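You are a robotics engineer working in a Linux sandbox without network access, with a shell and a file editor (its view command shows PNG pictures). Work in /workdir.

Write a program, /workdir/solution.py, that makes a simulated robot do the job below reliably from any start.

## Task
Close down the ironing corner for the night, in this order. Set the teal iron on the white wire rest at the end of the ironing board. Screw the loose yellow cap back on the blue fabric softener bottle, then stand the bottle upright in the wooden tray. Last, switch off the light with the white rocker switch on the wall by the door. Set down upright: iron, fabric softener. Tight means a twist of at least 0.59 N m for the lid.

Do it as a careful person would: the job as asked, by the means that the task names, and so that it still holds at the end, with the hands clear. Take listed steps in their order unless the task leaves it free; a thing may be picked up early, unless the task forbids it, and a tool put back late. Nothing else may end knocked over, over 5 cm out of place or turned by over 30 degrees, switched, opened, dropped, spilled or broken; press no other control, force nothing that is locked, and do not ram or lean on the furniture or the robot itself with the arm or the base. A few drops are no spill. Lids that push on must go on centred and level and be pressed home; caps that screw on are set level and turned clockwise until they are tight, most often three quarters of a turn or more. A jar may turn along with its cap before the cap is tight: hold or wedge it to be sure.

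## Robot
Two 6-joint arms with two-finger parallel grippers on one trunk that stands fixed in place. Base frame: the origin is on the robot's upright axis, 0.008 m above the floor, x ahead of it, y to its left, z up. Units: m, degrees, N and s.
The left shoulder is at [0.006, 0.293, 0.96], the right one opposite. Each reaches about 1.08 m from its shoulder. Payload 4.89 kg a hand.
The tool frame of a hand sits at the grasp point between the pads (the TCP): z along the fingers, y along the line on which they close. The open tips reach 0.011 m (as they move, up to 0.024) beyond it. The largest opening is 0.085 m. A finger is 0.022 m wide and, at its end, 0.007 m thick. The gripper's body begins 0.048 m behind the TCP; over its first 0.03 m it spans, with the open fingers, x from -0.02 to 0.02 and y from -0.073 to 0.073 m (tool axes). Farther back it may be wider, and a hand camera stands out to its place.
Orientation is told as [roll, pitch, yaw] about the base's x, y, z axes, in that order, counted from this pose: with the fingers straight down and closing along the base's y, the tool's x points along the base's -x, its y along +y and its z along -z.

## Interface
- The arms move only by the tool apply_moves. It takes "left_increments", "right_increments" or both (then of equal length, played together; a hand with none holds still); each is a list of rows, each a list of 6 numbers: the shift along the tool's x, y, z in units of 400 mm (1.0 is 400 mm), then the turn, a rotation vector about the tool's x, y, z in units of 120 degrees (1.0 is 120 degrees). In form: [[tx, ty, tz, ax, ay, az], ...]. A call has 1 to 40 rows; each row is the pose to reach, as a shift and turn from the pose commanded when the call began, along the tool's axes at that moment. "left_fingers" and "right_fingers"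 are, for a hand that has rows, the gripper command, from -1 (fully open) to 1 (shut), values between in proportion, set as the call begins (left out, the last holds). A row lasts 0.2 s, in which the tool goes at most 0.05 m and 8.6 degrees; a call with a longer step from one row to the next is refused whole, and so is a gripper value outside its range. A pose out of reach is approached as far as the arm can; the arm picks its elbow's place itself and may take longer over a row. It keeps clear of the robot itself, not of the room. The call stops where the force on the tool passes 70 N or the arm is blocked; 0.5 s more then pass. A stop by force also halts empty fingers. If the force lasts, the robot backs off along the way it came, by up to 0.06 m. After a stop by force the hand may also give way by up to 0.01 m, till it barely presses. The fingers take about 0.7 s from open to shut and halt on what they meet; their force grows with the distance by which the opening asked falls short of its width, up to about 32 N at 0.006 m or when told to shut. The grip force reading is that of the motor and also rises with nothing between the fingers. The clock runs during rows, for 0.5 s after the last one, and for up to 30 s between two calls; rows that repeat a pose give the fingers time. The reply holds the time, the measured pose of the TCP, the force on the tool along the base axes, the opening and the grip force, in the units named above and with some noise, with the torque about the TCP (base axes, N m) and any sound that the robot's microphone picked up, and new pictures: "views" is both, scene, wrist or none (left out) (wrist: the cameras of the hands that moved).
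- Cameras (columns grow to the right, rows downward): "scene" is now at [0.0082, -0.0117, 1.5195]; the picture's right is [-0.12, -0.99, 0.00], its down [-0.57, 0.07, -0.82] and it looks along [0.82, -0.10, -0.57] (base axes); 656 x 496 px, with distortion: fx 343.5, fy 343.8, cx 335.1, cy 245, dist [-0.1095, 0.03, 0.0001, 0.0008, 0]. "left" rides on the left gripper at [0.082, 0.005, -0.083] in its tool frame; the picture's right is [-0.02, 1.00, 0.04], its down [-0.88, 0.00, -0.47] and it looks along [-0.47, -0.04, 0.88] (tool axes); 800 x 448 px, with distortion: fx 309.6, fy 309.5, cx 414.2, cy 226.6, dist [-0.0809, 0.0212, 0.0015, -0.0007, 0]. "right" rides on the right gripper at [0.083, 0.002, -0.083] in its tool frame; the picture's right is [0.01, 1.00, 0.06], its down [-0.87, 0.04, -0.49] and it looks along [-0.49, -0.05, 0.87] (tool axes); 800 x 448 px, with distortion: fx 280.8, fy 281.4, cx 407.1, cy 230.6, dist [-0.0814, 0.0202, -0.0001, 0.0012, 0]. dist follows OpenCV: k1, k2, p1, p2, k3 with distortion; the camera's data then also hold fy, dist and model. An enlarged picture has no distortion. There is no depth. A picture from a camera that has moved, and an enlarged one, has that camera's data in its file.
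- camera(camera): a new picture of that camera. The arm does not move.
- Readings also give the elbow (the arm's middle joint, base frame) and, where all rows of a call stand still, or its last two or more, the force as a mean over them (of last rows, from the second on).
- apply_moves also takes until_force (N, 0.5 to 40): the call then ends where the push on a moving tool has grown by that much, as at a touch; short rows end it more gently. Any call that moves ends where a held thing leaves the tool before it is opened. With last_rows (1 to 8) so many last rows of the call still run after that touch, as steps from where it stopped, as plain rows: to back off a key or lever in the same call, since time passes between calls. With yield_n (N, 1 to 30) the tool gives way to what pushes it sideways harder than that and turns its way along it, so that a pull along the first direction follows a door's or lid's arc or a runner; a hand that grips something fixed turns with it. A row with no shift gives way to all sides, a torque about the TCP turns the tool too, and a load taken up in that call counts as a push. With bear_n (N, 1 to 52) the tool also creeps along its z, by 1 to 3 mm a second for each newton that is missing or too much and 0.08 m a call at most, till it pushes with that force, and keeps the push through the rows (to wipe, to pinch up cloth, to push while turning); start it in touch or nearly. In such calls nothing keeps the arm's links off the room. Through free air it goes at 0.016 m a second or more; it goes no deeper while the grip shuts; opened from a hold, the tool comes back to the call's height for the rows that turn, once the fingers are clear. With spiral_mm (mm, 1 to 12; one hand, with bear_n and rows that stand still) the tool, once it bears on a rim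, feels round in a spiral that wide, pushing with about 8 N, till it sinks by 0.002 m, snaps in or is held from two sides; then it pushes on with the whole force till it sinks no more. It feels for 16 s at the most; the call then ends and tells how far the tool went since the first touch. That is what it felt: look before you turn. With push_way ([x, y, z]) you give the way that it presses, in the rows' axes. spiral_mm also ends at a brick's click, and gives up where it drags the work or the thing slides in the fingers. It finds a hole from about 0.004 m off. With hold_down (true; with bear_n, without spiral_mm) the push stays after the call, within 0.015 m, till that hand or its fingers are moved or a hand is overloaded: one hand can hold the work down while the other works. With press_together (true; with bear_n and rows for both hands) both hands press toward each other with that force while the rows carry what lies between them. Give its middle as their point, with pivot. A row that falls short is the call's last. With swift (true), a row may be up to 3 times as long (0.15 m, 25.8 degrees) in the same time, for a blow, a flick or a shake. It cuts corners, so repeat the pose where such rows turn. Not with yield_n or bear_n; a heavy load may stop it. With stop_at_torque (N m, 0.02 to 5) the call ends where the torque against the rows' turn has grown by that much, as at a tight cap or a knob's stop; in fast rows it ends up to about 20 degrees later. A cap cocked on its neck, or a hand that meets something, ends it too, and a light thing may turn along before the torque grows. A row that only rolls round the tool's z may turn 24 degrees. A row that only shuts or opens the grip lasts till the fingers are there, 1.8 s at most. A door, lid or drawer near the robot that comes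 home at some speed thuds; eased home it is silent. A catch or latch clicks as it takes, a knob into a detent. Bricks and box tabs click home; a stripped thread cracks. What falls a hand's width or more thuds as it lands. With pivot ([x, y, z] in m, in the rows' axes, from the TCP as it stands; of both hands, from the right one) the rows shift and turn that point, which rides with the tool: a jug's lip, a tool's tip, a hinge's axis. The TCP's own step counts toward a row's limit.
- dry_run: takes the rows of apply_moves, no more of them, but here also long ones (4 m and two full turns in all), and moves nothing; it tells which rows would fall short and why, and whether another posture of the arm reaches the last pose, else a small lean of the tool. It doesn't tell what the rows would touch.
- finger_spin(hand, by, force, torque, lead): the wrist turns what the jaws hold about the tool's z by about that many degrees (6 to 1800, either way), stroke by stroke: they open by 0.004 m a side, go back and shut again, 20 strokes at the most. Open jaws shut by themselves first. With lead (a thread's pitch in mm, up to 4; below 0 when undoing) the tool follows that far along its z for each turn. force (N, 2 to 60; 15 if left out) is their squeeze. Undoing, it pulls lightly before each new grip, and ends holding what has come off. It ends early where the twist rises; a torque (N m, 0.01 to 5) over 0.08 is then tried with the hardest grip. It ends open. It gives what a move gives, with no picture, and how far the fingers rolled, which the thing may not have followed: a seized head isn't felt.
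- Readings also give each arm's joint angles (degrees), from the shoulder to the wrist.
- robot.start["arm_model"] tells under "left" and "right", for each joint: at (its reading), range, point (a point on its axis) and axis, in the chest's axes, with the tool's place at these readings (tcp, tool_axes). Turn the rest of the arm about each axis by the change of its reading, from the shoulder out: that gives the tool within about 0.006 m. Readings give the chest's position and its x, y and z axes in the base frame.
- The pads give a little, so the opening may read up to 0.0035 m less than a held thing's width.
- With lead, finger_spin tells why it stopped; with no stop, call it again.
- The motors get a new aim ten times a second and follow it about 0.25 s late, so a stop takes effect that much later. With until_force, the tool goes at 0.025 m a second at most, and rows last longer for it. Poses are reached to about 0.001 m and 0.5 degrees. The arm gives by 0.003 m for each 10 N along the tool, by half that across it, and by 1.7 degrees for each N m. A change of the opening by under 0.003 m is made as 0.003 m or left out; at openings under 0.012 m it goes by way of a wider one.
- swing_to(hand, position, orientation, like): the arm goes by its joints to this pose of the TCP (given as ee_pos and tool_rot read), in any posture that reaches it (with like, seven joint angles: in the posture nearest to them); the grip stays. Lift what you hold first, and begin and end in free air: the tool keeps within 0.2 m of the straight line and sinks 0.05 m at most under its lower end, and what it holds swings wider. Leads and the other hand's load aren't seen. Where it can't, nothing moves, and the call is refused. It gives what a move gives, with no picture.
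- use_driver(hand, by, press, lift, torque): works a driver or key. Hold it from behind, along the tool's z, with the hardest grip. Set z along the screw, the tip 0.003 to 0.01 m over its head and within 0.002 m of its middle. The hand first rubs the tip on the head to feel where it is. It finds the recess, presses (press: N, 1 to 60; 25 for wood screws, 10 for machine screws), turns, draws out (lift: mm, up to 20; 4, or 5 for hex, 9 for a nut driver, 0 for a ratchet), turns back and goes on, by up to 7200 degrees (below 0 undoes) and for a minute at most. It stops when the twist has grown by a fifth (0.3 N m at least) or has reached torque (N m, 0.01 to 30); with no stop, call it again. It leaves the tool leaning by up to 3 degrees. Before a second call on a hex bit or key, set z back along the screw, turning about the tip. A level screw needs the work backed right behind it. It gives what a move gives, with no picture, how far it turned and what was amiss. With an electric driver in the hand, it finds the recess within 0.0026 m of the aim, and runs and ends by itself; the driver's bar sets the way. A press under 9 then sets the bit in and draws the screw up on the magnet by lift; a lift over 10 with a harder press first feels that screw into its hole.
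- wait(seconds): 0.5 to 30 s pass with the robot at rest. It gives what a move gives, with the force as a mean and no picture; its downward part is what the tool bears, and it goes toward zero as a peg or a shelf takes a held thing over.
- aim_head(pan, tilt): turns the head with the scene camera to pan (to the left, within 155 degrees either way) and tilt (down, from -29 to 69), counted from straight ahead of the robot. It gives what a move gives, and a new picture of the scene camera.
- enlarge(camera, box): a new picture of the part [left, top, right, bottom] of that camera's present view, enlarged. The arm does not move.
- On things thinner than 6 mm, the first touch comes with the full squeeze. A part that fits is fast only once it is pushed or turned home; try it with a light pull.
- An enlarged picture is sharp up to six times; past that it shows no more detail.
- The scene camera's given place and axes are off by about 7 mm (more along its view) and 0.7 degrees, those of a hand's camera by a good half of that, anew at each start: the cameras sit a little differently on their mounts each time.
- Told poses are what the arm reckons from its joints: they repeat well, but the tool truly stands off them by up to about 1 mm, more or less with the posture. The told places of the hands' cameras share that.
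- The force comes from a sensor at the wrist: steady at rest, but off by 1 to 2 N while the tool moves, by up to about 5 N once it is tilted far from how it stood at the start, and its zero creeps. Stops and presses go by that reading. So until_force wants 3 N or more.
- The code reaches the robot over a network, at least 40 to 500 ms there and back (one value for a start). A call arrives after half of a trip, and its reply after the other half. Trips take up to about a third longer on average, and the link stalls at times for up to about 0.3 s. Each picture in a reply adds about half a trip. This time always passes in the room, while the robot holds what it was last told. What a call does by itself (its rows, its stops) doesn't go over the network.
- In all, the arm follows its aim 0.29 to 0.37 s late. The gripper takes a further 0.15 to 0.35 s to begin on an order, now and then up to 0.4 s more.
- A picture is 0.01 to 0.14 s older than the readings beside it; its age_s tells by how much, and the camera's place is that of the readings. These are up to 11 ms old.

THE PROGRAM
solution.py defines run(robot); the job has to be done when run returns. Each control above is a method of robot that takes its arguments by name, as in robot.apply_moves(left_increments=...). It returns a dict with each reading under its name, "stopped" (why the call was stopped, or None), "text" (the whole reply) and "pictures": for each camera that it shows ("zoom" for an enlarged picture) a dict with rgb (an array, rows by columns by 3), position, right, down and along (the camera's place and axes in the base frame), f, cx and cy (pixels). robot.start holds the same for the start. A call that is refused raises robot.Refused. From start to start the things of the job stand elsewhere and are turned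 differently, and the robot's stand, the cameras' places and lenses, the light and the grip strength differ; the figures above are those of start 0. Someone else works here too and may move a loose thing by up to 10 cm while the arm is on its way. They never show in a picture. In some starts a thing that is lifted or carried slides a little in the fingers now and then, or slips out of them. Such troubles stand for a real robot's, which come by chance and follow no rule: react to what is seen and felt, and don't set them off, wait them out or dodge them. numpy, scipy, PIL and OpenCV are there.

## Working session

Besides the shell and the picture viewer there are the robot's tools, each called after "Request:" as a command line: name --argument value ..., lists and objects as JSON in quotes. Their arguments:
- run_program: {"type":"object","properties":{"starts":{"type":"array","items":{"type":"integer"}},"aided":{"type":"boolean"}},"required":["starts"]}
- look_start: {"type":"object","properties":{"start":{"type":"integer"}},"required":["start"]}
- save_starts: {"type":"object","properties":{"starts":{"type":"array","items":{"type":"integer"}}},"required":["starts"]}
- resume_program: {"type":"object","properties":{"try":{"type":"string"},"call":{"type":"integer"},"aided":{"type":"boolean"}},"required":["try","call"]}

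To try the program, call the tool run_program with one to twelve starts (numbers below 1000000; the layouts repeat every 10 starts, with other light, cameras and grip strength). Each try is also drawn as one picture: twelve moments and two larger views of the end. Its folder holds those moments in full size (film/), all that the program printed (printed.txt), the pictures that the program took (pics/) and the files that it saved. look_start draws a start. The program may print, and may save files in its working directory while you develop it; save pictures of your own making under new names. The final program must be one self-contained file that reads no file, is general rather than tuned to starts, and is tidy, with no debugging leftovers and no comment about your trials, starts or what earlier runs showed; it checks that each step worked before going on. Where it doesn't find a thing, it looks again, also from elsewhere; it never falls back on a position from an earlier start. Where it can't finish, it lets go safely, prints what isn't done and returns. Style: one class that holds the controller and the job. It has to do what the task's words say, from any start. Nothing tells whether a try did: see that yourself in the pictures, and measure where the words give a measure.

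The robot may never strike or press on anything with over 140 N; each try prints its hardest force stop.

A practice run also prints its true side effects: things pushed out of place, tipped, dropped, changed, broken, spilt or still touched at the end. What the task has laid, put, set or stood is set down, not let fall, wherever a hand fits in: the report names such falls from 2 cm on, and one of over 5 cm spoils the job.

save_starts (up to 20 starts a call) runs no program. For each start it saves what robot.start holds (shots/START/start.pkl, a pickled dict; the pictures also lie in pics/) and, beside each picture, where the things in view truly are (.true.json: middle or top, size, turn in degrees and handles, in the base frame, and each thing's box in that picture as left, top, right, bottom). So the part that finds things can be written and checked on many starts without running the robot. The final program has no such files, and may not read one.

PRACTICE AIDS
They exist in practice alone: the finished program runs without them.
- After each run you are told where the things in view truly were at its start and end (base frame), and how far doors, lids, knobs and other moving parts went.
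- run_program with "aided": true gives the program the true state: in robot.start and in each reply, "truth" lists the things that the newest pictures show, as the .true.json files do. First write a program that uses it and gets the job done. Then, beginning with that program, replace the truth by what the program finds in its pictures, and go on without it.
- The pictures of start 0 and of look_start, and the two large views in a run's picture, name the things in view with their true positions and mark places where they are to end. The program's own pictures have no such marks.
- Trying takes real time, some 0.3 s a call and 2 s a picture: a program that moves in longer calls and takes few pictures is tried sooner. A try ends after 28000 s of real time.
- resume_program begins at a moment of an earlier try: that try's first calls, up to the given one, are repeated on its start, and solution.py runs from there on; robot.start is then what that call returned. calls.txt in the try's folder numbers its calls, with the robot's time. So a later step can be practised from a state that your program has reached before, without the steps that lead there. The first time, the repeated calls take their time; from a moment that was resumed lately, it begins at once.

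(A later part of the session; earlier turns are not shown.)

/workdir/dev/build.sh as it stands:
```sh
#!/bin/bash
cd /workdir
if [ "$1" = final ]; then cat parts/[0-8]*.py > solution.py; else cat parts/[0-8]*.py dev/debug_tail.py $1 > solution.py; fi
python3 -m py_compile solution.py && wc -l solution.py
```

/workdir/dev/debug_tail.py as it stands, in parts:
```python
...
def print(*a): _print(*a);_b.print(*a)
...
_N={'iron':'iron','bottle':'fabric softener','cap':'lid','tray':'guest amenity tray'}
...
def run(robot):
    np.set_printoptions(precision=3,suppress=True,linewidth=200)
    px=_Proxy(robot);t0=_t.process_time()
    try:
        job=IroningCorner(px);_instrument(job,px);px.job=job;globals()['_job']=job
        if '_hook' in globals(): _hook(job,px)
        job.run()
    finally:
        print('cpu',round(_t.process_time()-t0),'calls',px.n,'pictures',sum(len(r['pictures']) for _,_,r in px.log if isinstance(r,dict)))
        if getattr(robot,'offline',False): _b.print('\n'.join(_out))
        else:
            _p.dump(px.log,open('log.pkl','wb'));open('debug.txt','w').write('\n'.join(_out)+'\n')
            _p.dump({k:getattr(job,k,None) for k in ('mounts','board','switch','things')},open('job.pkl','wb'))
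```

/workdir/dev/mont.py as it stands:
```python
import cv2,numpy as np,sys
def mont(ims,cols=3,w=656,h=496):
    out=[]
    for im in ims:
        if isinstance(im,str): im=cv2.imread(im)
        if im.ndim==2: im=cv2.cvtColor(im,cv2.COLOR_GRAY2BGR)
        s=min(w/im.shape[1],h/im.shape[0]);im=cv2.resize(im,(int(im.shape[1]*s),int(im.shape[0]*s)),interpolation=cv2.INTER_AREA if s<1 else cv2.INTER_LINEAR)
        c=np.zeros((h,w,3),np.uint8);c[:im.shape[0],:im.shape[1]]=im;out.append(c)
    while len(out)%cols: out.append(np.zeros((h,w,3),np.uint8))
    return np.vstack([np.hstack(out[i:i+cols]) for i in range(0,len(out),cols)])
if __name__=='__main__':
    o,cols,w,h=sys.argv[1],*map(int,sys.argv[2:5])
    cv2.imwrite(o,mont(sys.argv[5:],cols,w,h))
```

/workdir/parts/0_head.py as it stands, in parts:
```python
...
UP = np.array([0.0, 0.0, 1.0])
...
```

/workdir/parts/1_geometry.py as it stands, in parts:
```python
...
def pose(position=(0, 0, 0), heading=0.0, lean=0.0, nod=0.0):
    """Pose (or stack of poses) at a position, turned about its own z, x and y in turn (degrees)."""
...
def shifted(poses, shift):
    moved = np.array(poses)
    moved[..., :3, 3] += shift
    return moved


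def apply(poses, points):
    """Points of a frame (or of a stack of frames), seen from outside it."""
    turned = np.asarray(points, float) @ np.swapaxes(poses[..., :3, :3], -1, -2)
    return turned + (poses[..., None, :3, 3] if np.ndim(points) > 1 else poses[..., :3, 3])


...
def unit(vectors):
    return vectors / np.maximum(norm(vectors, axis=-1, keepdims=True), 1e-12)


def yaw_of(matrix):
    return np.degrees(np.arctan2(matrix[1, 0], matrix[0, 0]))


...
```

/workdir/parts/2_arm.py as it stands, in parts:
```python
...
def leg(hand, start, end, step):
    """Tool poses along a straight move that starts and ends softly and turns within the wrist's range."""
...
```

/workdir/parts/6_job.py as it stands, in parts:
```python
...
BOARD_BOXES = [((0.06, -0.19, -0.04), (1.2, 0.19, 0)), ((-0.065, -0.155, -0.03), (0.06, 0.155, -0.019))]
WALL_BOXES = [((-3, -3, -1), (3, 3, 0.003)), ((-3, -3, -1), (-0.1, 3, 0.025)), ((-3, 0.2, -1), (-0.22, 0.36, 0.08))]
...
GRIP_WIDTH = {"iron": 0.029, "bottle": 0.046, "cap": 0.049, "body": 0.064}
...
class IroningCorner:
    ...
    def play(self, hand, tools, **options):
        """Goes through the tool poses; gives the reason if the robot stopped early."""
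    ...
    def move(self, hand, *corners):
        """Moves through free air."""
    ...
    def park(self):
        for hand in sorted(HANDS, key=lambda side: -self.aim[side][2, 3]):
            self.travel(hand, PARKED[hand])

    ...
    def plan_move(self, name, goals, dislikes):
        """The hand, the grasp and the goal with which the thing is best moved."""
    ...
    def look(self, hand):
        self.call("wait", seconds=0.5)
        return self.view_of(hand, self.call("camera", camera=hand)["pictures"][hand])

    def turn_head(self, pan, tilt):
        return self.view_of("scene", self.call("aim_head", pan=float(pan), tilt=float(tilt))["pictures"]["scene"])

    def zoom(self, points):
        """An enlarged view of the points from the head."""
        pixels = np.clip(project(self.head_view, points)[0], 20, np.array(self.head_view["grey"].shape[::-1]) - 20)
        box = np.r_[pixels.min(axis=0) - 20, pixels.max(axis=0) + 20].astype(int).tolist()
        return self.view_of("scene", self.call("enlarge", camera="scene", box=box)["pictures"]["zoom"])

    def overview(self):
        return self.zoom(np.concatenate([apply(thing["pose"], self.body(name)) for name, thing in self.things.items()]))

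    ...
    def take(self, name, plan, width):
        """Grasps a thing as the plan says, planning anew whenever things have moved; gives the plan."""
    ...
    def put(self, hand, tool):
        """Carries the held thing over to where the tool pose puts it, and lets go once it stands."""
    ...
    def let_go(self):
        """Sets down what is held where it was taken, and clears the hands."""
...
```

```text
   # 154 354.9 left {'left_fingers': 1.0} [0.5312, 0.0502, 1.1337] F [0.0, 0.9, -2.5] w 0.0496  
 > put ['left'] call 156
      TRUE fabric softener [0.53, 0.048, 1.015] -> [0.53, 0.048, 1.067] yaw 28.0 28.0 tilt 0
      TRUE lid [0.53, 0.048, 1.133] -> [0.53, 0.047, 1.184] yaw 110.0 110.0 tilt 0
      TRUE fabric softener [0.53, 0.048, 1.067] -> [0.742, 0.11, 1.068] yaw 28.0 86.0 tilt 0
      TRUE lid [0.53, 0.047, 1.184] -> [0.741, 0.109, 1.185] yaw 110.0 168.0 tilt 0
      TRUE fabric softener [0.742, 0.11, 1.068] -> [0.95, 0.173, 1.068] yaw 86.0 145.0 tilt 0
      TRUE lid [0.741, 0.109, 1.185] -> [0.95, 0.173, 1.185] yaw 168.0 -133.0 tilt 0
      TRUE fabric softener [0.95, 0.173, 1.068] -> [0.949, 0.173, 1.038] yaw 145.0 145.0 tilt 0
      TRUE lid [0.95, 0.173, 1.185] -> [0.95, 0.173, 1.156] yaw -133.0 -133.0 tilt 0
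      #163 iron:1 tray:2 iron [ 1.2 -0.2  1.5] -0d m0.90 | bottle [-1.6 -2.1  5.3] -0d m0.90 | tray [ 4.4  2.9 -1.7] 1d m0.95
      TRUE fabric softener [0.949, 0.174, 1.038] -> [0.949, 0.173, 1.022] yaw 145.0 145.0 tilt 0
      TRUE lid [0.95, 0.173, 1.155] -> [0.949, 0.173, 1.139] yaw -133.0 -133.0 tilt 0
   # 164 373.5 left {'until_force': 10} [0.9465, 0.1727, 1.14] F [0.6, 0.8, -4.1] w 0.0496 stopped in row 8 (left hand): the force on the tool changed by as much as was asked; the commanded pose now li 
   # 166 376.8 left {'left_fingers': -1.0} [0.947, 0.1728, 1.14] F [1.8, 0.7, 1.9] w 0.0852  
      #170 iron:1 bottle:6 tray:6 iron [ 1.2 -0.2  1.5] -0d m0.90 | bottle [1.2 1.6 1.3] -3d m0.92 | tray [ 4.4  2.9 -1.7] 1d m0.95
 > switch_off [] call 170
   # 174 390.9 right {'right_fingers': 1.0} [0.3201, -0.2205, 1.46] F [-0.9, 0.3, -0.7] w 0.0  
   # 179 401.3 right {'until_force': 12} [0.5644, -0.3605, 1.2017] F [1.5, 0.4, -0.9] w 0.0 stopped in row 9 (right hand): the force on the tool changed by as much as was asked; the commanded pose now l {'heard': 'click'}
   # 183 407.5 right {'right_fingers': -1.0} [0.5157, -0.3027, 1.202] F [1.8, 0.3, -1.0] w 0.0848  
The ironing corner is closed down.
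cpu 20 calls 185 pictures 49

start 30: the program ran to its end; ended at 358 s after 183 calls; force stops 0; side effects: none; picture: runs/015_start30/film.png
truly, at the start (base frame, m): iron middle [0.698, -0.072, 0.947], turned -40.0 degrees; ironing board iron rest top [0.532, -0.136, 0.853], turned 46.0 degrees; fabric softener middle [0.863, 0.174, 1.003], turned 129.0 degrees; guest amenity tray top [0.949, 0.38, 0.878], turned -80.0 degrees; laundry light switch middle [0.615, -0.386, 1.193], turned to 12.0 degrees (shut -12.0, open 12.0)
truly, at the end (base frame, m): iron middle [0.525, -0.138, 0.929], turned -44.0 degrees; fabric softener middle [0.948, 0.378, 1.009], turned -80.0 degrees; guest amenity tray top [0.949, 0.38, 0.878], turned -80.0 degrees; laundry light switch middle [0.615, -0.386, 1.192], turned to -12.0 degrees (shut -12.0, open 12.0)
truly, parts that move: laundry light switch turns from -12 (shut) to 12 (open) degrees: 12 at the start, -12 to 12 on the way, -12 at the end; iron heat dial turns from 0 (shut) to 270 (open) degrees: 0 at the start, 0 to 0 on the way, 0 at the end; laundry door knob turns from 0 (shut) to 50 (open) degrees: -0 at the start, -0 to -0 on the way, -0 at the end
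ottle [-2.  -0.3  1.4] 2d m0.97 | tray [-1.6  1.8 -1.3] 0d m0.93
 > take ['bottle'] call 143
      plan bottle left grasp [-105.   -0.  140.] goal [0.661 0.061 0.006] 54 0.3s
      #149 iron:2 bottle:4 tray:1 iron [ 0.8  0.2 -0.1] 0d m0.91 | bottle [-0.2  1.7  1.4] 0d m0.95 | tray [-1.6  1.8 -1.3] 0d m0.93
   # 151 304.1 left {'until_force': 8} [0.587, 0.0245, 1.1197] F [1.6, -1.3, 2.6] w 0.0853  
   # 152 306.8 left {'left_fingers': 1.0} [0.587, 0.0244, 1.1198] F [1.1, -2.0, 2.4] w 0.0492  
 > put ['left'] call 154
      TRUE fabric softener [0.588, 0.022, 1.003] -> [0.589, 0.022, 1.101] yaw -166.0 -165.0 tilt 0
      TRUE lid [0.588, 0.022, 1.12] -> [0.589, 0.022, 1.218] yaw 125.0 125.0 tilt 0
      TRUE fabric softener [0.589, 0.022, 1.101] -> [0.778, 0.208, 1.1] yaw -165.0 -121.0 tilt 0
      TRUE lid [0.589, 0.022, 1.218] -> [0.778, 0.209, 1.217] yaw 125.0 170.0 tilt 0
      TRUE fabric softener [0.778, 0.208, 1.1] -> [0.951, 0.38, 1.101] yaw -121.0 -80.0 tilt 0
      TRUE lid [0.778, 0.209, 1.217] -> [0.951, 0.381, 1.218] yaw 170.0 -149.0 tilt 0
      TRUE fabric softener [0.951, 0.38, 1.101] -> [0.951, 0.381, 1.029] yaw -80.0 -80.0 tilt 0
      TRUE lid [0.951, 0.381, 1.218] -> [0.951, 0.381, 1.146] yaw -149.0 -149.0 tilt 0
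      #161 iron:1 tray:3 iron [ 0.8  0.2 -0.1] 0d m0.91 | bottle [-2.6  1.8  2.8] 0d m0.95 | tray [-1.6  1.8 -1.3] 0d m0.93
      TRUE fabric softener [0.95, 0.38, 1.029] -> [0.949, 0.38, 1.01] yaw -80.0 -80.0 tilt 1
      TRUE lid [0.951, 0.381, 1.146] -> [0.95, 0.38, 1.127] yaw -149.0 -150.0 tilt 1
   # 162 324.5 left {'until_force': 10} [0.9484, 0.3797, 1.1262] F [1.6, -0.6, -3.1] w 0.0492 stopped in row 9 (left hand): the force on the tool changed by as much as was asked; the commanded pose now li 
   # 164 327.3 left {'left_fingers': -1.0} [0.9486, 0.3801, 1.1262] F [1.2, -0.2, 1.0] w 0.0853  
      #168 iron:1 bottle:3 tray:2 iron [ 0.8  0.2 -0.1] 0d m0.91 | bottle [-0.2  1.9  1.8] -1d m0.97 | tray [-1.6  1.8 -1.3] 0d m0.93
 > switch_off [] call 168
   # 172 339.1 right {'right_fingers': 1.0} [0.3191, -0.2195, 1.46] F [0.1, -1.6, 0.1] w 0.0  
   # 177 348.7 right {'until_force': 12} [0.5893, -0.3715, 1.1834] F [-0.4, 1.6, -0.3] w 0.0 stopped in row 9 (right hand): the force on the tool changed by as much as was asked; the commanded pose now l {'heard': 'click'}
   # 181 353.3 right {'right_fingers': -1.0} [0.5342, -0.3184, 1.1839] F [0.9, -0.8, 0.3] w 0.0853  
The ironing corner is closed down.
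cpu 17 calls 183 pictures 49

start 31: the program ran to its end; ended at 354 s after 181 calls; force stops 0; side effects: none; picture: runs/015_start31/film.png
truly, at the start (base frame, m): iron middle [0.498, 0.057, 0.959], turned 125.0 degrees; ironing board iron rest top [0.457, -0.053, 0.864], turned 50.0 degrees; fabric softener middle [0.747, 0.155, 1.015], turned -140.0 degrees; guest amenity tray top [0.871, 0.388, 0.889], turned -87.0 degrees; laundry light switch middle [0.654, -0.28, 1.205], turned to 12.0 degrees (shut -12.0, open 12.0); iron heat dial middle [0.489, 0.069, 0.962], turned to 0.0 degrees (shut 0.0, open 270.0)
truly, at the end (base frame, m): iron middle [0.452, -0.057, 0.94], turned 140.0 degrees; fabric softener middle [0.869, 0.387, 1.02], turned -88.0 degrees; guest amenity tray top [0.871, 0.388, 0.889], turned -87.0 degrees; laundry light switch middle [0.654, -0.28, 1.204], turned to -12.0 degrees (shut -12.0, open 12.0)
truly, parts that move: laundry light switch turns from -12 (shut) to 12 (open) degrees: 12 at the start, -12 to 12 on the way, -12 at the end; iron heat dial turns from 0 (shut) to 270 (open) degrees: 0 at the start, 0 to 0 on the way, 0 at the end; laundry door knob turns from 0 (shut) to 50 (open) degrees: -0 at the start, -0 to -0 on the way, -0 at the end
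0d m0.93 | bottle [ 0.5 -6.2  3.5] 6d m0.96 | tray [-2.6 -0.8  2.5] 0d m0.94
 > take ['bottle'] call 142
      plan bottle left grasp [-71.   0. 158.] goal [ 0.601 -0.03   0.008] 43 0.3s
      #148 iron:4 bottle:15 tray:1 iron [1.7 0.7 0.9] 0d m0.93 | bottle [-4.8  1.9  3.5] 0d m0.95 | tray [-2.6 -0.8  2.5] 0d m0.94
   # 150 304.1 left {'until_force': 8} [0.7337, 0.2347, 1.1332] F [0.6, -0.2, -0.4] w 0.0852  
   # 151 306.1 left {'left_fingers': 1.0} [0.734, 0.2353, 1.1333] F [1.0, 1.2, -0.5] w 0.0492  
 > put ['left'] call 153
      TRUE fabric softener [0.744, 0.231, 1.015] -> [0.743, 0.23, 1.112] yaw -117.0 -117.0 tilt 0
      TRUE lid [0.744, 0.231, 1.132] -> [0.744, 0.23, 1.229] yaw 95.0 95.0 tilt 0
      TRUE fabric softener [0.743, 0.23, 1.112] -> [0.874, 0.387, 1.112] yaw -117.0 -88.0 tilt 2
      TRUE lid [0.744, 0.23, 1.229] -> [0.879, 0.388, 1.229] yaw 95.0 125.0 tilt 2
      TRUE fabric softener [0.874, 0.387, 1.112] -> [0.874, 0.387, 1.041] yaw -88.0 -88.0 tilt 2
      TRUE lid [0.879, 0.388, 1.229] -> [0.879, 0.388, 1.158] yaw 125.0 125.0 tilt 2
      #159 iron:6 tray:3 iron [1.7 0.7 0.9] 0d m0.93 | bottle [-5.6  0.2  5.5] 1d m0.95 | tray [-2.6 -0.8  2.5] 0d m0.94
      TRUE fabric softener [0.874, 0.387, 1.041] -> [0.874, 0.387, 1.021] yaw -88.0 -88.0 tilt 2
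      TRUE lid [0.879, 0.388, 1.158] -> [0.878, 0.387, 1.138] yaw 125.0 125.0 tilt 2
   # 160 319.8 left {'until_force': 10} [0.8679, 0.3868, 1.1401] F [0.7, 0.3, -4.8] w 0.0492 stopped in row 9 (left hand): the force on the tool changed by as much as was asked; the commanded pose now li 
      TRUE fabric softener [0.874, 0.387, 1.021] -> [0.869, 0.387, 1.02] yaw -88.0 -88.0 tilt 0
      TRUE lid [0.879, 0.387, 1.138] -> [0.869, 0.387, 1.137] yaw 125.0 125.0 tilt 0
   # 162 322.7 left {'left_fingers': -1.0} [0.8681, 0.3869, 1.1401] F [0.9, 0.1, -0.6] w 0.0852  
      #166 iron:6 bottle:2 tray:2 iron [1.7 0.7 0.9] 0d m0.93 | bottle [0.  0.5 5.5] 2d m0.95 | tray [-2.6 -0.8  2.5] 0d m0.94
 > switch_off [] call 166
   # 170 334.7 right {'right_fingers': 1.0} [0.3191, -0.221, 1.4605] F [0.1, 0.2, 0.1] w 0.0  
   # 175 344.4 right {'until_force': 12} [0.6262, -0.2692, 1.1968] F [-1.2, 0.9, -2.2] w 0.0 stopped in row 10 (right hand): the force on the tool changed by as much as was asked; the commanded pose now  {'heard': 'click'}
   # 179 349.5 right {'right_fingers': -1.0} [0.5673, -0.2187, 1.1961] F [0.6, -1.0, -1.1] w 0.0852  
The ironing corner is closed down.
cpu 21 calls 181 pictures 49
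```

```bash
cd /workdir && sed -i "s/if getattr(robot,'offline',False):/if getattr(robot,'offline',False) is True:/" dev/debug_tail.py && grep -v "^   # .*fingers': -1" runs/015_start26/printed.txt | sed -n 1,105p | cut -c1-200
```

```text
Trying to screw the cap on the bottle: the bottle slipped out of the fingers.
Trying to screw the cap on the bottle: no hand can bring the bottle to its place.
Trying to screw the cap on the bottle: the hands don't both get at the bottle.
The ironing corner is closed down.
cpu 30 calls 245 pictures 68
 > survey [] call 0
      {'iron': [1.002, 1.002], 'bottle': [1.001, 1.001], 'cap': [0.987, 0.987], 'tray': [0.946, 0.941]} iron [0.6 0.3 1.1] -1d m0.90 | bottle [-0.1  0.8  4.8] 0d m0.92 | cap [0.9 1.3 1.7] 0d m0.89 | t
 > rest_iron [] call 36
 > take ['iron'] call 36
      plan iron right grasp [-77.   0. 180.] goal [-0.008  0.    -0.019] -90 0.0s
      #42 iron:2 bottle:1 cap:1 tray:1 iron [ 1.8 -0.3  1.1] -0d m0.93 | bottle [-0.1  0.8  4.8] 0d m0.92 | cap [0.9 1.3 1.7] 0d m0.89 | tray [-1.9  1.  -0.1] 0d m0.95
   # 44 98.6 right {'until_force': 8} [0.623, -0.0759, 1.0143] F [0.5, 0.0, 0.4] w 0.0853  
   # 45 100.8 right {'right_fingers': 1.0} [0.6227, -0.076, 1.0143] F [0.5, -0.8, 0.6] w 0.0292  
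 > put ['right'] call 47
      TRUE iron [0.612, -0.069, 0.964] -> [0.613, -0.069, 0.989] yaw -37.0 -38.0 tilt 0
      TRUE iron [0.613, -0.069, 0.989] -> [0.476, -0.184, 0.988] yaw -38.0 -51.0 tilt 0
      TRUE iron [0.476, -0.184, 0.988] -> [0.476, -0.184, 0.965] yaw -51.0 -51.0 tilt 0
      #53 bottle:1 cap:0 tray:1 iron [ 2.1 -0.9  2.7] 0d m0.93 | bottle [-0.1  0.8  4.8] 0d m0.92 | cap [0.9 1.3 1.7] 0d m0.89 | tray [-1.9  1.   0.9] 0d m0.95
      TRUE iron [0.476, -0.184, 0.965] -> [0.476, -0.184, 0.946] yaw -51.0 -51.0 tilt 1
   # 54 114.2 right {'until_force': 14} [0.4846, -0.1926, 0.996] F [-0.1, 0.5, -10.3] w 0.0292 stopped in row 8 (right hand): the force on the tool changed by as much as was asked; the commanded pose 
      #60 iron:1 bottle:2 cap:3 tray:1 iron [ 1.1 -0.9  0.7] 0d m0.91 | bottle [-0.1  0.8  4.8] 0d m0.92 | cap [0.9 1.3 1.7] 0d m0.89 | tray [-1.9  1.   0.9] 0d m0.95
 > close_bottle [] call 60
      #63 iron:2 bottle:1 cap:0 tray:1 iron [ 1.1 -0.9  0.7] 0d m0.91 | bottle [-0.1  0.8  4.8] 0d m0.92 | cap [0.9 1.3 1.7] 0d m0.89 | tray [-1.9  1.   0.9] 0d m0.95
 > take ['bottle'] call 63
      plan bottle right grasp [-40.  -0. 160.] goal [0.15  0.105 0.   ] -15 0.3s
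      #69 iron:2 bottle:2 cap:1 tray:2 iron [ 1.1 -0.9  0.7] 0d m0.91 | bottle [0.5 0.4 4.8] -1d m0.95 | cap [0.9 1.3 1.7] 0d m0.89 | tray [-1.9  1.  -0.1] 0d m0.95
   # 71 146.4 right {'until_force': 8} [0.7388, 0.0085, 1.139] F [0.5, 0.3, -0.5] w 0.0853  
   # 72 149.3 right {'right_fingers': 1.0} [0.7385, 0.0084, 1.1395] F [0.6, 0.2, 3.4] w 0.0411  
 > put ['right'] call 74
      TRUE fabric softener [0.738, 0.008, 1.02] -> [0.738, 0.008, 1.04] yaw -16.0 -16.0 tilt 0
      TRUE fabric softener [0.738, 0.008, 1.04] -> [0.594, 0.027, 1.027] yaw -16.0 11.0 tilt 19
      #80 iron:2 cap:0 tray:5 iron [ 1.1 -0.9  0.7] 0d m0.91 | bottle [-59.5 -30.5  29.7] 13d m0.95 | cap [0.9 1.3 1.7] 0d m0.89 | tray [-1.9  1.   0.9] 0d m0.95
      TRUE fabric softener [0.593, 0.027, 1.027] -> [0.634, 0.03, 1.022] yaw 11.0 11.0 tilt 5
   # 81 162.1 right {'until_force': 10} [0.5329, -0.0037, 1.1577] F [0.4, -0.1, 0.3] w 0.0289 stopped in row 5 (right hand): the force on the tool changed by as much as was asked; the commanded pose n
      TRUE fabric softener [0.634, 0.03, 1.022] -> [0.637, 0.041, 1.02] yaw 11.0 12.0 tilt 0
Trying to screw the cap on the bottle: the bottle slipped out of the fingers.
 > let_go [] call 82
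 > close_bottle [] call 85
      #86 iron:2 bottle:85 cap:1 tray:2 iron [ 1.1 -0.9  0.7] 0d m0.91 | bottle [-44.1  -1.8  23.6] -4d m0.83 | cap [0.9 1.3 1.7] 0d m0.89 | tray [-1.9  1.   0.9] 0d m0.95
 > take ['bottle'] call 86
      plan bottle right grasp [-31.  -0. 160.] goal [0.15  0.105 0.   ] -15 0.3s
      #91 iron:2 bottle:25 cap:0 tray:2 iron [ 1.1 -0.9  0.7] 0d m0.91 | bottle [-20.3  -1.   23.6] -6d m0.89 | cap [0.9 1.3 1.7] 0d m0.89 | tray [-1.9  1.   0.9] 0d m0.95
Trying to screw the cap on the bottle: no hand can bring the bottle to its place.
 > let_go [] call 91
 > close_bottle [] call 92
      #93 iron:2 bottle:1 cap:1 tray:2 iron [ 1.1 -0.9  0.7] 0d m0.91 | bottle [-20.3  -1.   23.6] -6d m0.89 | cap [0.9 1.3 1.7] 0d m0.89 | tray [-1.9  1.   0.9] 0d m0.95
 > take ['bottle'] call 93
      plan bottle right grasp [-34.  -0. 160.] goal [0.15  0.105 0.   ] -15 0.3s
      #98 iron:1 bottle:2 cap:0 tray:2 iron [ 1.1 -0.9  0.7] 0d m0.91 | bottle [-18.   -0.8  23.6] -6d m0.89 | cap [0.9 1.3 1.7] 0d m0.89 | tray [-1.9  1.   0.9] 0d m0.95
   # 100 206.3 right {'until_force': 8} [0.619, 0.0404, 1.1578] F [0.8, 0.6, 0.3] w 0.0847  
   # 101 209.1 right {'right_fingers': 1.0} [0.6188, 0.0401, 1.1582] F [0.4, -0.1, 0.1] w 0.0415  
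 > put ['right'] call 103
      TRUE fabric softener [0.637, 0.041, 1.02] -> [0.585, 0.025, 1.027] yaw 12.0 32.0 tilt 19
      #109 iron:3 cap:1 tray:4 iron [ 1.1 -0.9  0.7] 0d m0.91 | bottle [-51.5 -27.5  28.7] -8d m0.89 | cap [0.9 1.3 1.7] 0d m0.89 | tray [-1.9  1.   0.9] 0d m0.95
   # 110 220.2 right {'until_force': 10} [0.5335, -0.0039, 1.1577] F [0.7, 0.9, 1.5] w 0.0415 stopped in row 4 (right hand): the force on the tool changed by as much as was asked; the commanded pose n
      TRUE fabric softener [0.584, 0.024, 1.027] -> [0.623, 0.048, 1.02] yaw 33.0 33.0 tilt 0
      #116 iron:2 bottle:108 cap:0 tray:2 iron [ 1.1 -0.9  0.7] 0d m0.91 | bottle [0.1 0.5 5.3] -0d m0.96 | cap [0.9 1.3 1.7] 0d m0.89 | tray [-1.9  1.   0.9] 0d m0.95
 > take ['bottle'] call 117
Trying to screw the cap on the bottle: the hands don't both get at the bottle.
 > let_go [] call 117
 > close_bottle [] call 117
      #118 iron:2 bottle:1 cap:1 tray:2 iron [ 1.1 -0.9  0.7] 0d m0.91 | bottle [0.1 0.5 5.3] -0d m0.96 | cap [0.9 1.3 1.7] 0d m0.89 | tray [-1.9  1.   0.9] 0d m0.95
 > take ['bottle'] call 118
      plan bottle left grasp [-67.   0. 160.] goal [0.15  0.105 0.   ] -15 0.3s
      #124 iron:2 bottle:1 cap:0 tray:1 iron [ 1.1 -0.9  0.7] 0d m0.91 | bottle [0.8 1.  5.3] -1d m0.93 | cap [0.9 1.3 1.7] 0d m0.89 | tray [-1.9  1.   0.9] 0d m0.95
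   # 126 250.1 left {'until_force': 8} [0.6242, 0.0489, 1.1396] F [0.1, -0.7, -0.2] w 0.0853  
   # 127 252.9 left {'left_fingers': 1.0} [0.6238, 0.0487, 1.1399] F [-0.5, -1.8, -0.3] w 0.0425  
 > put ['left'] call 129
      TRUE fabric softener [0.623, 0.049, 1.02] -> [0.624, 0.049, 1.04] yaw 33.0 33.0 tilt 0
      TRUE fabric softener [0.624, 0.049, 1.04] -> [0.533, -0.004, 1.04] yaw 33.0 25.0 tilt 0
      #135 iron:2 cap:0 tray:1 iron [ 1.1 -0.9  0.7] 0d m0.91 | bottle [0.5 0.5 5.7] -1d m0.93 | cap [0.9 1.3 1.7] 0d m0.89 | tray [-1.9  1.   0.9] 0d m0.95
      TRUE fabric softener [0.533, -0.004, 1.038] -> [0.533, -0.004, 1.02] yaw 25.0 25.0 tilt 0
   # 136 265.1 left {'until_force': 10} [0.5336, -0.0037, 1.1398] F [-0.2, -0.9, -5.3] w 0.0425 stopped in row 8 (left hand): the force on the tool changed by as much as was asked; the commanded pose 
      #142 iron:1 bottle:2 cap:0 tray:2 iron [ 1.1 -0.9  0.7] 0d m0.91 | bottle [2.4 0.  3.7] -1d m0.91 | cap [0.9 1.3 1.7] 0d m0.89 | tray [-1.9  1.   0.9] 0d m0.95
 > take ['bottle'] call 144
      #150 iron:26 bottle:4 cap:0 tray:2 iron [-10.1  -1.3   0.7] -5d m0.85 | bottle [-0.3  0.5  3.7] 0d m0.96 | cap [0.9 1.3 1.7] 0d m0.89 | tray [-1.9  1.   0.9] 0d m0.95
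      #157 iron:6 bottle:1 cap:1 tray:4 iron [-10.1  -1.3   0.7] -5d m0.85 | bottle [-0.3  0.6  3.7] 1d m0.96 | cap [0.9 1.3 1.7] 0d m0.89 | tray [-1.9  1.   0.9] 0d m0.95
   # 159 305.3 right {'until_force': 8} [0.5161, -0.0109, 1.0347] F [-0.5, 0.0, 0.3] w 0.0853  
   # 160 308.0 right {'right_fingers': 1.0} [0.5156, -0.0111, 1.0352] F [-0.9, -2.5, 2.6] w 0.0636  
 > side_views ['left', 'bottle'] call 162
 > take ['cap'] call 171
      #179 iron:11 cap:0 tray:1 iron [-10.1  -1.3   0.7] -5d m0.85 | bottle [ 0.3 -0.3  2.9] -1d m0.89 | cap [1.  1.6 1.7] 0d m0.94 | tray [-1.9  1.  -0.1] 0d m0.95
   # 181 345.9 left {'until_force': 8} [0.683, 0.1133, 0.9168] F [0.1, 0.4, -0.3] w 0.0853  
   # 182 348.6 left {'left_fingers': 1.0} [0.6828, 0.1131, 0.917] F [0.2, 0.2, -0.3] w 0.049  
      TRUE lid [0.683, 0.113, 0.907] -> [0.683, 0.112, 1.195] yaw 39.0 39.0 tilt 1
      TRUE lid [0.683, 0.112, 1.195] -> [0.534, 0.0, 1.199] yaw 39.0 22.0 tilt 0
 > screw_cap ['left'] call 187
      TRUE lid [0.534, 0.0, 1.198] -> [0.534, 0.0, 1.17] yaw 22.0 22.0 tilt 0
   # 190 366.2 left {'until_force': 4} [0.534, 0.0002, 1.1764] F [0.7, -0.1, 0.4] w 0.049 stopped in row 10 (left hand): the force on the tool changed by as much as was asked; the commanded pose now l
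      TRUE lid [0.534, 0.001, 1.17] -> [0.533, -0.002, 1.14] yaw 22.0 22.0 tilt 0
   # 192 375.1 left {'bear_n': 10, 'spiral_mm': 6} [0.533, -0.0021, 1.1467] F [0.4, 0.4, 0.8] w 0.049 stopped in row 5 (left hand): it sank and bears again, or is held from two sides; the commanded po
   # 195 406.7 left {'hand': 'left', 'by': 900, 'force': 15, 'torque': 0.8, 'lead': 3} [0.5341, -0.0029, 1.1445] F [0.6, 0.5, -0.2] w 0.0721 the twist at the wrist rose to the torque asked for {'finge
 > stow_bottle [] call 204
      #205 iron:27 bottle:7 tray:1 iron [1.5 0.5 0.7] 1d m0.88 | bottle [-0.7 -1.3  2.9] 2d m0.89 | tray [-1.9  1.   0.9] 0d m0.95
 > take ['bottle'] call 205
      plan bottle left grasp [-90.  -1. 159.] goal [0.541 0.064 0.005] 30 0.4s
      #211 iron:3 bottle:7 tray:2 iron [1.5 0.5 0.7] 1d m0.88 | bottle [-0.2  1.1  2.9] -2d m0.91 | tray [-1.9  1.   0.9] 0d m0.95
   # 213 444.4 left {'until_force': 8} [0.535, 0.0028, 1.1385] F [0.1, -0.3, -0.5] w 0.0853  
   # 214 447.3 left {'left_fingers': 1.0} [0.5349, 0.0023, 1.139] F [-2.1, -1.4, 2.5] w 0.0496  
 > put ['left'] call 216
      TRUE fabric softener [0.535, -0.002, 1.021] -> [0.537, -0.001, 1.072] yaw 22.0 22.0 tilt 0
      TRUE lid [0.537, -0.001, 1.138] -> [0.537, -0.001, 1.189] yaw 115.0 115.0 tilt 0
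      TRUE fabric softener [0.537, -0.001, 1.072] -> [0.71, 0.112, 1.072] yaw 22.0 48.0 tilt 0
      TRUE lid [0.537, -0.001, 1.189] -> [0.71, 0.111, 1.189] yaw 115.0 141.0 tilt 0
      TRUE fabric softener [0.71, 0.112, 1.072] -> [0.863, 0.214, 1.072] yaw 48.0 71.0 tilt 1
```

```bash
cd /workdir && for s in 20 21 22 23 24 25 27 28 29 30 31; do echo "== $s"; awk '/^ > /{sec=$2} /TRUE/{ if (sec!="put" || ($NF>1 && $2!="lid")) print sec,$0} /spiral_mm/{print $2,$3,$9,$10,$11,$12,$13,$14,$15} /until_force.: 4/{print $2,$3,$7,$8,$9} /lead/{print $2,$3,$15,$16,$17, substr($0,index($0,"the twist"))} /^ > take .*cap/{getline; print}' runs/015_start$s/printed.txt | cut -c1-230 | sed 's/  */ /g; s/| tray.*//; s/iron \[[^|]*|//' | head -12; done
```

```text
== 20
 #119 cap:1 tray:1  bottle [0.4 0. 2. ] -0d m0.97 | cap [1.1 0.7 0.3] 0d m0.94 
take TRUE lid [0.697, 0.178, 0.89] -> [0.697, 0.177, 1.179] yaw 46.0 46.0 tilt 0
take TRUE lid [0.697, 0.177, 1.179] -> [0.585, 0.023, 1.179] yaw 46.0 31.0 tilt 1
screw_cap TRUE lid [0.585, 0.023, 1.178] -> [0.585, 0.023, 1.153] yaw 31.0 31.0 tilt 0
130 253.1 [0.5848, 0.0225, 1.1611]
screw_cap TRUE lid [0.585, 0.023, 1.153] -> [0.584, 0.022, 1.123] yaw 31.0 30.0 tilt 0
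132 259.9 [0.5838, 0.0217, 1.1315] F [0.1, -0.3, 1.9]
135 291.7 [0.5832, 0.0213, 1.1301] the twist at the wrist rose to the torque asked for {'fingers rolled': 250.0, 'strokes': 4}
== 21
 #118 iron:10 cap:0 tray:2  bottle [ 0.3 -1.5 3. ] 0d m0.94 | cap [ 0.2 -0.3 0.5] 0d m0.95 
take TRUE lid [0.601, 0.27, 0.901] -> [0.6, 0.269, 1.192] yaw 50.0 50.0 tilt 0
take TRUE lid [0.6, 0.269, 1.192] -> [0.714, 0.199, 1.192] yaw 50.0 20.0 tilt 0
screw_cap TRUE lid [0.714, 0.199, 1.192] -> [0.714, 0.2, 1.164] yaw 20.0 20.0 tilt 0
128 247.7 [0.7139, 0.1998, 1.1726]
screw_cap TRUE lid [0.714, 0.2, 1.164] -> [0.716, 0.198, 1.135] yaw 20.0 20.0 tilt 0
130 256.1 [0.7159, 0.1981, 1.1429] F [0.4, -0.2, 1.8]
133 287.4 [0.7157, 0.1977, 1.1416] the twist at the wrist rose to the torque asked for {'fingers rolled': 264.0, 'strokes': 4}
put TRUE fabric softener [0.715, 0.199, 1.067] -> [0.87, 0.39, 1.067] yaw -115.0 -89.0 tilt 2
put TRUE fabric softener [0.87, 0.39, 1.067] -> [0.87, 0.39, 1.04] yaw -89.0 -89.0 tilt 2
put TRUE fabric softener [0.87, 0.39, 1.041] -> [0.87, 0.39, 1.021] yaw -89.0 -89.0 tilt 2
== 22
 #119 iron:2 cap:0 tray:3  bottle [-0.1 -0.8 4.8] 0d m0.94 | cap [ 0.8 -0.6 2.9] 0d m0.95 
take TRUE lid [0.612, 0.282, 0.898] -> [0.612, 0.281, 1.186] yaw 48.0 48.0 tilt 0
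take TRUE lid [0.612, 0.281, 1.186] -> [0.483, 0.145, 1.185] yaw 48.0 34.0 tilt 0
screw_cap TRUE lid [0.483, 0.144, 1.185] -> [0.483, 0.144, 1.131] yaw 34.0 34.0 tilt 0
130 245.6 [0.4831, 0.1442, 1.1412]
screw_cap TRUE lid [0.483, 0.144, 1.131] -> [0.485, 0.139, 1.132] yaw 34.0 34.0 tilt 1
132 264.2 [0.4846, 0.1391, 1.142] F [-4.4, 7.7, 11.6]
screw_cap TRUE fabric softener [0.484, 0.142, 1.012] -> [0.48, 0.147, 1.011] yaw -56.0 -57.0 tilt 0
screw_cap TRUE lid [0.485, 0.14, 1.132] -> [0.481, 0.148, 1.128] yaw 34.0 122.0 tilt 0
134 295.1 [0.4842, 0.1444, 1.142] the twist at the wrist rose to the torque asked for {'fingers rolled': 254.0, 'strokes': 4}
== 23
 #118 iron:4 cap:1 tray:2  bottle [ 0. -0.3 2.3] -0d m0.95 | cap [ 0.5 0.2 -0.6] 0d m0.97 
take TRUE lid [0.655, 0.097, 0.903] -> [0.655, 0.097, 1.193] yaw 39.0 39.0 tilt 0
take TRUE lid [0.655, 0.097, 1.193] -> [0.587, 0.157, 1.194] yaw 39.0 24.0 tilt 0
take TRUE lid [0.587, 0.157, 1.194] -> [0.531, 0.005, 1.194] yaw 24.0 24.0 tilt 0
screw_cap TRUE lid [0.531, 0.005, 1.194] -> [0.532, 0.005, 1.136] yaw 24.0 24.0 tilt 0
129 233.3 [0.532, 0.0054, 1.1435]
screw_cap TRUE lid [0.532, 0.005, 1.136] -> [0.531, 0.0, 1.137] yaw 24.0 24.0 tilt 1
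131 251.8 [0.5317, -0.0003, 1.1444] F [3.8, 9.3, 7.6]
screw_cap TRUE lid [0.532, 0.0, 1.137] -> [0.532, 0.005, 1.133] yaw 23.0 115.0 tilt 0
133 282.7 [0.533, 0.0042, 1.1441] the twist at the wrist rose to the torque asked for {'fingers rolled': 249.0, 'strokes': 4}
== 24
 #117 iron:3 cap:0 tray:3  bottle [-2.6 -3.1 4. ] -0d m0.95 | cap [-1.2 -1.9 2.9] 0d m0.95 
take TRUE lid [0.681, 0.265, 0.89] -> [0.682, 0.264, 1.179] yaw 50.0 50.0 tilt 0
take TRUE lid [0.682, 0.264, 1.179] -> [0.736, 0.2, 1.178] yaw 50.0 42.0 tilt 0
take TRUE lid [0.736, 0.2, 1.178] -> [0.58, 0.148, 1.179] yaw 42.0 35.0 tilt 0
screw_cap TRUE lid [0.58, 0.148, 1.178] -> [0.58, 0.148, 1.153] yaw 35.0 35.0 tilt 0
129 225.7 [0.5779, 0.148, 1.1638]
screw_cap TRUE lid [0.58, 0.148, 1.153] -> [0.58, 0.15, 1.123] yaw 35.0 35.0 tilt 0
131 232.6 [0.5774, 0.1497, 1.134] F [0.2, -0.4, 0.1]
134 263.3 [0.5794, 0.15, 1.1323] the twist at the wrist rose to the torque asked for {'fingers rolled': 253.0, 'strokes': 4}
== 25
 #118 cap:0 tray:1  bottle [ 0.1 -0.1 2.3] -1d m0.96 | cap [ 0. 0.6 -0.3] 0d m0.95 
take TRUE lid [0.662, 0.18, 0.893] -> [0.662, 0.179, 1.182] yaw 43.0 43.0 tilt 0
take TRUE lid [0.662, 0.179, 1.182] -> [0.52, 0.057, 1.182] yaw 43.0 28.0 tilt 0
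screw_cap TRUE lid [0.52, 0.057, 1.182] -> [0.519, 0.056, 1.126] yaw 28.0 28.0 tilt 0
128 258.8 [0.519, 0.0568, 1.1336]
130 277.7 [0.5187, 0.0571, 1.1337] F [-0.1, 1.7, 9.7]
screw_cap TRUE lid [0.519, 0.057, 1.126] -> [0.523, 0.058, 1.123] yaw 28.0 114.0 tilt 0
132 308.0 [0.5216, 0.0573, 1.1329] the twist at the wrist rose to the torque asked for {'fingers rolled': 253.0, 'strokes': 4}
== 27
 #115 iron:4 cap:1 tray:2  bottle [-0.5 0.9 2.2] -3d m0.97 | cap [0. 1.2 1. ] 0d m0.96 
take TRUE lid [0.712, 0.383, 0.9] -> [0.711, 0.384, 1.189] yaw 51.0 51.0 tilt 0
take TRUE lid [0.711, 0.384, 1.189] -> [0.776, 0.389, 1.189] yaw 51.0 96.0 tilt 0
take TRUE lid [0.776, 0.389, 1.189] -> [0.687, 0.252, 1.189] yaw 96.0 96.0 tilt 0
screw_cap TRUE lid [0.688, 0.252, 1.189] -> [0.688, 0.252, 1.163] yaw 96.0 96.0 tilt 0
126 214.6 [0.6882, 0.2523, 1.1724]
screw_cap TRUE lid [0.688, 0.252, 1.163] -> [0.687, 0.251, 1.133] yaw 96.0 97.0 tilt 0
128 234.8 [0.6877, 0.2515, 1.1432] F [1.5, -0.6, 9.1]
131 265.8 [0.6888, 0.2502, 1.1401] the twist at the wrist rose to the torque asked for {'fingers rolled': 248.0, 'strokes': 4}
== 28
 #118 iron:2 cap:1 tray:2  bottle [ 1.7 -0.2 1.7] 2d m0.95 | cap [0.4 0.7 1.2] 0d m0.93 
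take TRUE lid [0.651, 0.225, 0.897] -> [0.651, 0.224, 1.187] yaw 41.0 41.0 tilt 0
take TRUE lid [0.651, 0.224, 1.187] -> [0.57, 0.187, 1.187] yaw 41.0 11.0 tilt 0
take TRUE lid [0.57, 0.187, 1.187] -> [0.644, -0.004, 1.186] yaw 11.0 11.0 tilt 0
screw_cap TRUE lid [0.644, -0.004, 1.185] -> [0.644, -0.005, 1.131] yaw 11.0 11.0 tilt 0
130 258.2 [0.644, -0.0047, 1.1397]
132 277.1 [0.6422, -0.0031, 1.1396] F [2.0, -3.3, 10.1]
134 306.9 [0.6451, -0.0039, 1.1375] the twist at the wrist rose to the torque asked for {'fingers rolled': 273.0, 'strokes': 4}
== 29
 #118 cap:0 tray:1  bottle [1.4 0.3 4.1] 1d m0.96 | cap [0.5 1.1 3. ] 0d m0.96 
take TRUE lid [0.628, 0.171, 0.902] -> [0.627, 0.171, 1.189] yaw 40.0 40.0 tilt 0
take TRUE lid [0.627, 0.171, 1.189] -> [0.684, 0.104, 1.19] yaw 40.0 40.0 tilt 0
take TRUE lid [0.684, 0.104, 1.19] -> [0.53, 0.048, 1.19] yaw 40.0 10.0 tilt 0
screw_cap TRUE lid [0.53, 0.048, 1.188] -> [0.53, 0.047, 1.135] yaw 10.0 10.0 tilt 0
130 263.8 [0.5312, 0.0472, 1.1457]
132 282.6 [0.5299, 0.0471, 1.1459] F [4.1, 1.6, 5.8]
134 312.0 [0.5301, 0.0474, 1.1443] the twist at the wrist rose to the torque asked for {'fingers rolled': 251.0, 'strokes': 4}
== 30
 #118 cap:0 tray:2  bottle [-0. 0.7 1.4] -1d m0.97 | cap [0.6 0.7 0.6] 0d m0.94 
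take TRUE lid [0.697, 0.177, 0.89] -> [0.696, 0.177, 1.178] yaw 46.0 46.0 tilt 0
take TRUE lid [0.696, 0.177, 1.178] -> [0.586, 0.022, 1.177] yaw 46.0 31.0 tilt 0
screw_cap TRUE lid [0.586, 0.022, 1.177] -> [0.586, 0.022, 1.123] yaw 31.0 31.0 tilt 0
129 222.5 [0.5857, 0.0216, 1.131]
131 240.9 [0.5852, 0.0243, 1.1313] F [0.4, -5.0, 8.0]
screw_cap TRUE lid [0.585, 0.024, 1.123] -> [0.587, 0.022, 1.12] yaw 29.0 125.0 tilt 0
133 271.0 [0.5869, 0.0223, 1.1305] the twist at the wrist rose to the torque asked for {'fingers rolled': 247.0, 'strokes': 4}
== 31
 #117 iron:7 cap:1 tray:3  bottle [ 3.5 -0.2 3.5] 4d m0.96 | cap [ 0. -0. 3.] 0d m0.95 
take TRUE lid [0.6, 0.27, 0.901] -> [0.6, 0.271, 1.189] yaw 50.0 50.0 tilt 0
take TRUE lid [0.6, 0.271, 1.189] -> [0.739, 0.227, 1.189] yaw 50.0 5.0 tilt 0
screw_cap TRUE lid [0.739, 0.227, 1.189] -> [0.739, 0.227, 1.164] yaw 5.0 5.0 tilt 0
128 230.8 [0.7393, 0.2267, 1.1738]
screw_cap TRUE lid [0.739, 0.227, 1.164] -> [0.741, 0.225, 1.135] yaw 5.0 4.0 tilt 0
130 239.4 [0.7413, 0.2252, 1.1445] F [0.9, -0.3, 0.6]
screw_cap TRUE fabric softener [0.741, 0.225, 1.015] -> [0.744, 0.231, 1.015] yaw -115.0 -117.0 tilt 0
screw_cap TRUE lid [0.741, 0.225, 1.135] -> [0.744, 0.231, 1.132] yaw 4.0 95.0 tilt 0
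133 271.1 [0.745, 0.2276, 1.1443] the twist at the wrist rose to the torque asked for {'fingers rolled': 265.0, 'strokes': 4}
put TRUE fabric softener [0.743, 0.23, 1.112] -> [0.874, 0.387, 1.112] yaw -117.0 -88.0 tilt 2
put TRUE fabric softener [0.874, 0.387, 1.112] -> [0.874, 0.387, 1.041] yaw -88.0 -88.0 tilt 2
```

```bash
cd /workdir && ls runs/015_start26/pics | grep png | sed -n 22,36p | tr '\n' ' '; sed -n 70,83p runs/015_start26/calls.txt | tr '\n' ';'; python3 - <<'E'
exec(open('dev/data.py').read())
fs=sorted(glob.glob('runs/015_start26/pics/*.png'))
ims=[cv2.imread(f) for f in fs[25:29]];print(fs[25:29])
cv2.imwrite('v/b.png',mont(ims,2,640,380))
E
```

```text
079_zoom.png 083_zoom.png 089_right.png 090_zoom.png 096_right.png 102_right.png 103_zoom.png 110_zoom.png 115_right.png 116_zoom.png 118_zoom.png 123_right.png 124_zoom.png 130_right.png 135_right.png 70 142.2 s apply_moves;71 146.4 s apply_moves;72 149.3 s apply_moves;73 150.6 s wait;74 150.9 s camera;75 152.7 s apply_moves;76 156.7 s apply_moves;77 158.1 s apply_moves;78 159.4 s wait;79 159.7 s camera;80 160.1 s enlarge;81 162.1 s apply_moves;82 163.4 s wait;83 166.2 s apply_moves;['runs/015_start26/pics/096_right.png', 'runs/015_start26/pics/102_right.png', 'runs/015_start26/pics/103_zoom.png', 'runs/015_start26/pics/110_zoom.png']
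```

View /workdir/v/b.png

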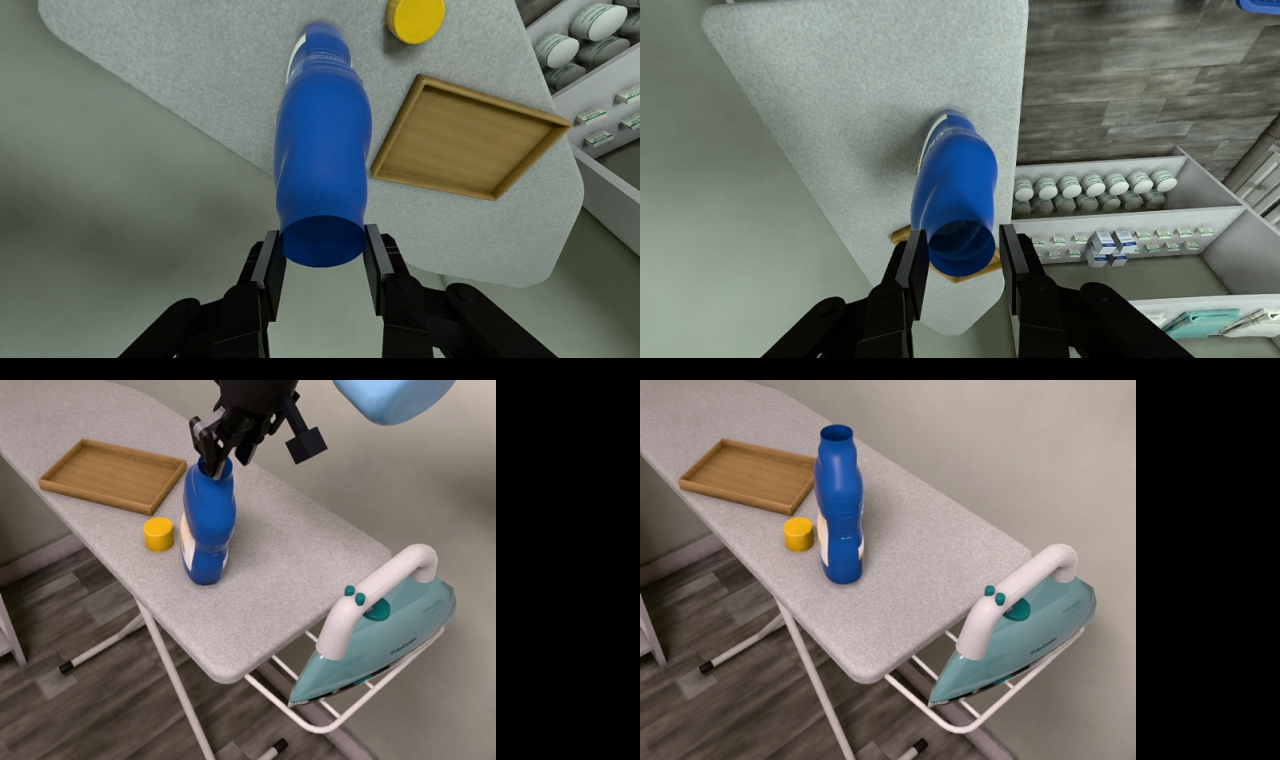

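```bash
cd /workdir && cat > dev/hook_truth.py <<'E'


def _true_survey(job,px):
    job.park()
    job.turn_head(0,40)
    T=px.T
    r=T['ironing board iron rest'];a=T['laundry light switch']['axis']
    job.board=pose(np.array(r['top'])+[0,0,0.019],(r['yaw']+np.degrees(np.arctan2(a[1],a[0])))/2)
    job.zoom(apply(job.board,np.array([[0.25,0.0,0],[0.42,0.2,0.1]])))
    for n,k in _N.items():
        t=T.get(k) or {'centre':apply(job.board,[0.337,0.1,0]).tolist(),'yaw':0}
        job.things[n]={'pose':pose(t.get('centre',t.get('top'))[:2]+[job.board[2,3]],t['yaw']),'size':np.ones(3)}
    job.things['tray']['size'][:2]=np.array(T[_N['tray']]['size'][:2])/[0.242,0.158]
    job.switch=pose(T['laundry light switch']['pivot'],yaw_of(job.board),-90)@pose([0,0,-.004])
    job.boxes += [(job.board, *box) for box in BOARD_BOXES];job.walls += [(job.switch, *box) for box in WALL_BOXES]
E
cat dev/hook_truth.py > /tmp/h.py; cat >> /tmp/h.py <<'E'
def _hook(job,px):
    _true_survey(job,px)
    def go():
      for name,lift in (('cap',0.29),('bottle',0.045),('iron',0.03)):
        try:
            here=lambda:(job.things[name]['pose'][None],np.zeros(1))
            hand,_=job.take(name,job.plan_cap if name=='cap' else lambda:job.plan_move(name,*here()),GRIP_WIDTH[name])
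            base=job.aim[hand]
            for h in np.linspace(0,lift,int(lift/0.05)+2)[1:]: job.move(hand,shifted(base,h*UP))
            way=unit(job.board[:3,1]) if name!='iron' else -job.board[:3,0]
            for k in range(14):
                job.move(hand,shifted(base,lift*UP+0.03*way*((k+1)%2)))
            job.look(hand);job.overview()
            if name=='iron':
                job.move(hand,shifted(base,0.006*UP))
                job.play(hand,leg(hand,job.aim[hand],shifted(base,0.03*way),0.01),until_force=5)
                base=shifted(job.aim[hand],-0.003*UP)
            job.put(hand,base)
        except RuntimeError as e:
            print(name,e);job.look(hand);job.overview();job.let_go()
        job.park()
    job.run=go
E
dev/build.sh /tmp/h.py
```

```text
1143 solution.py
```

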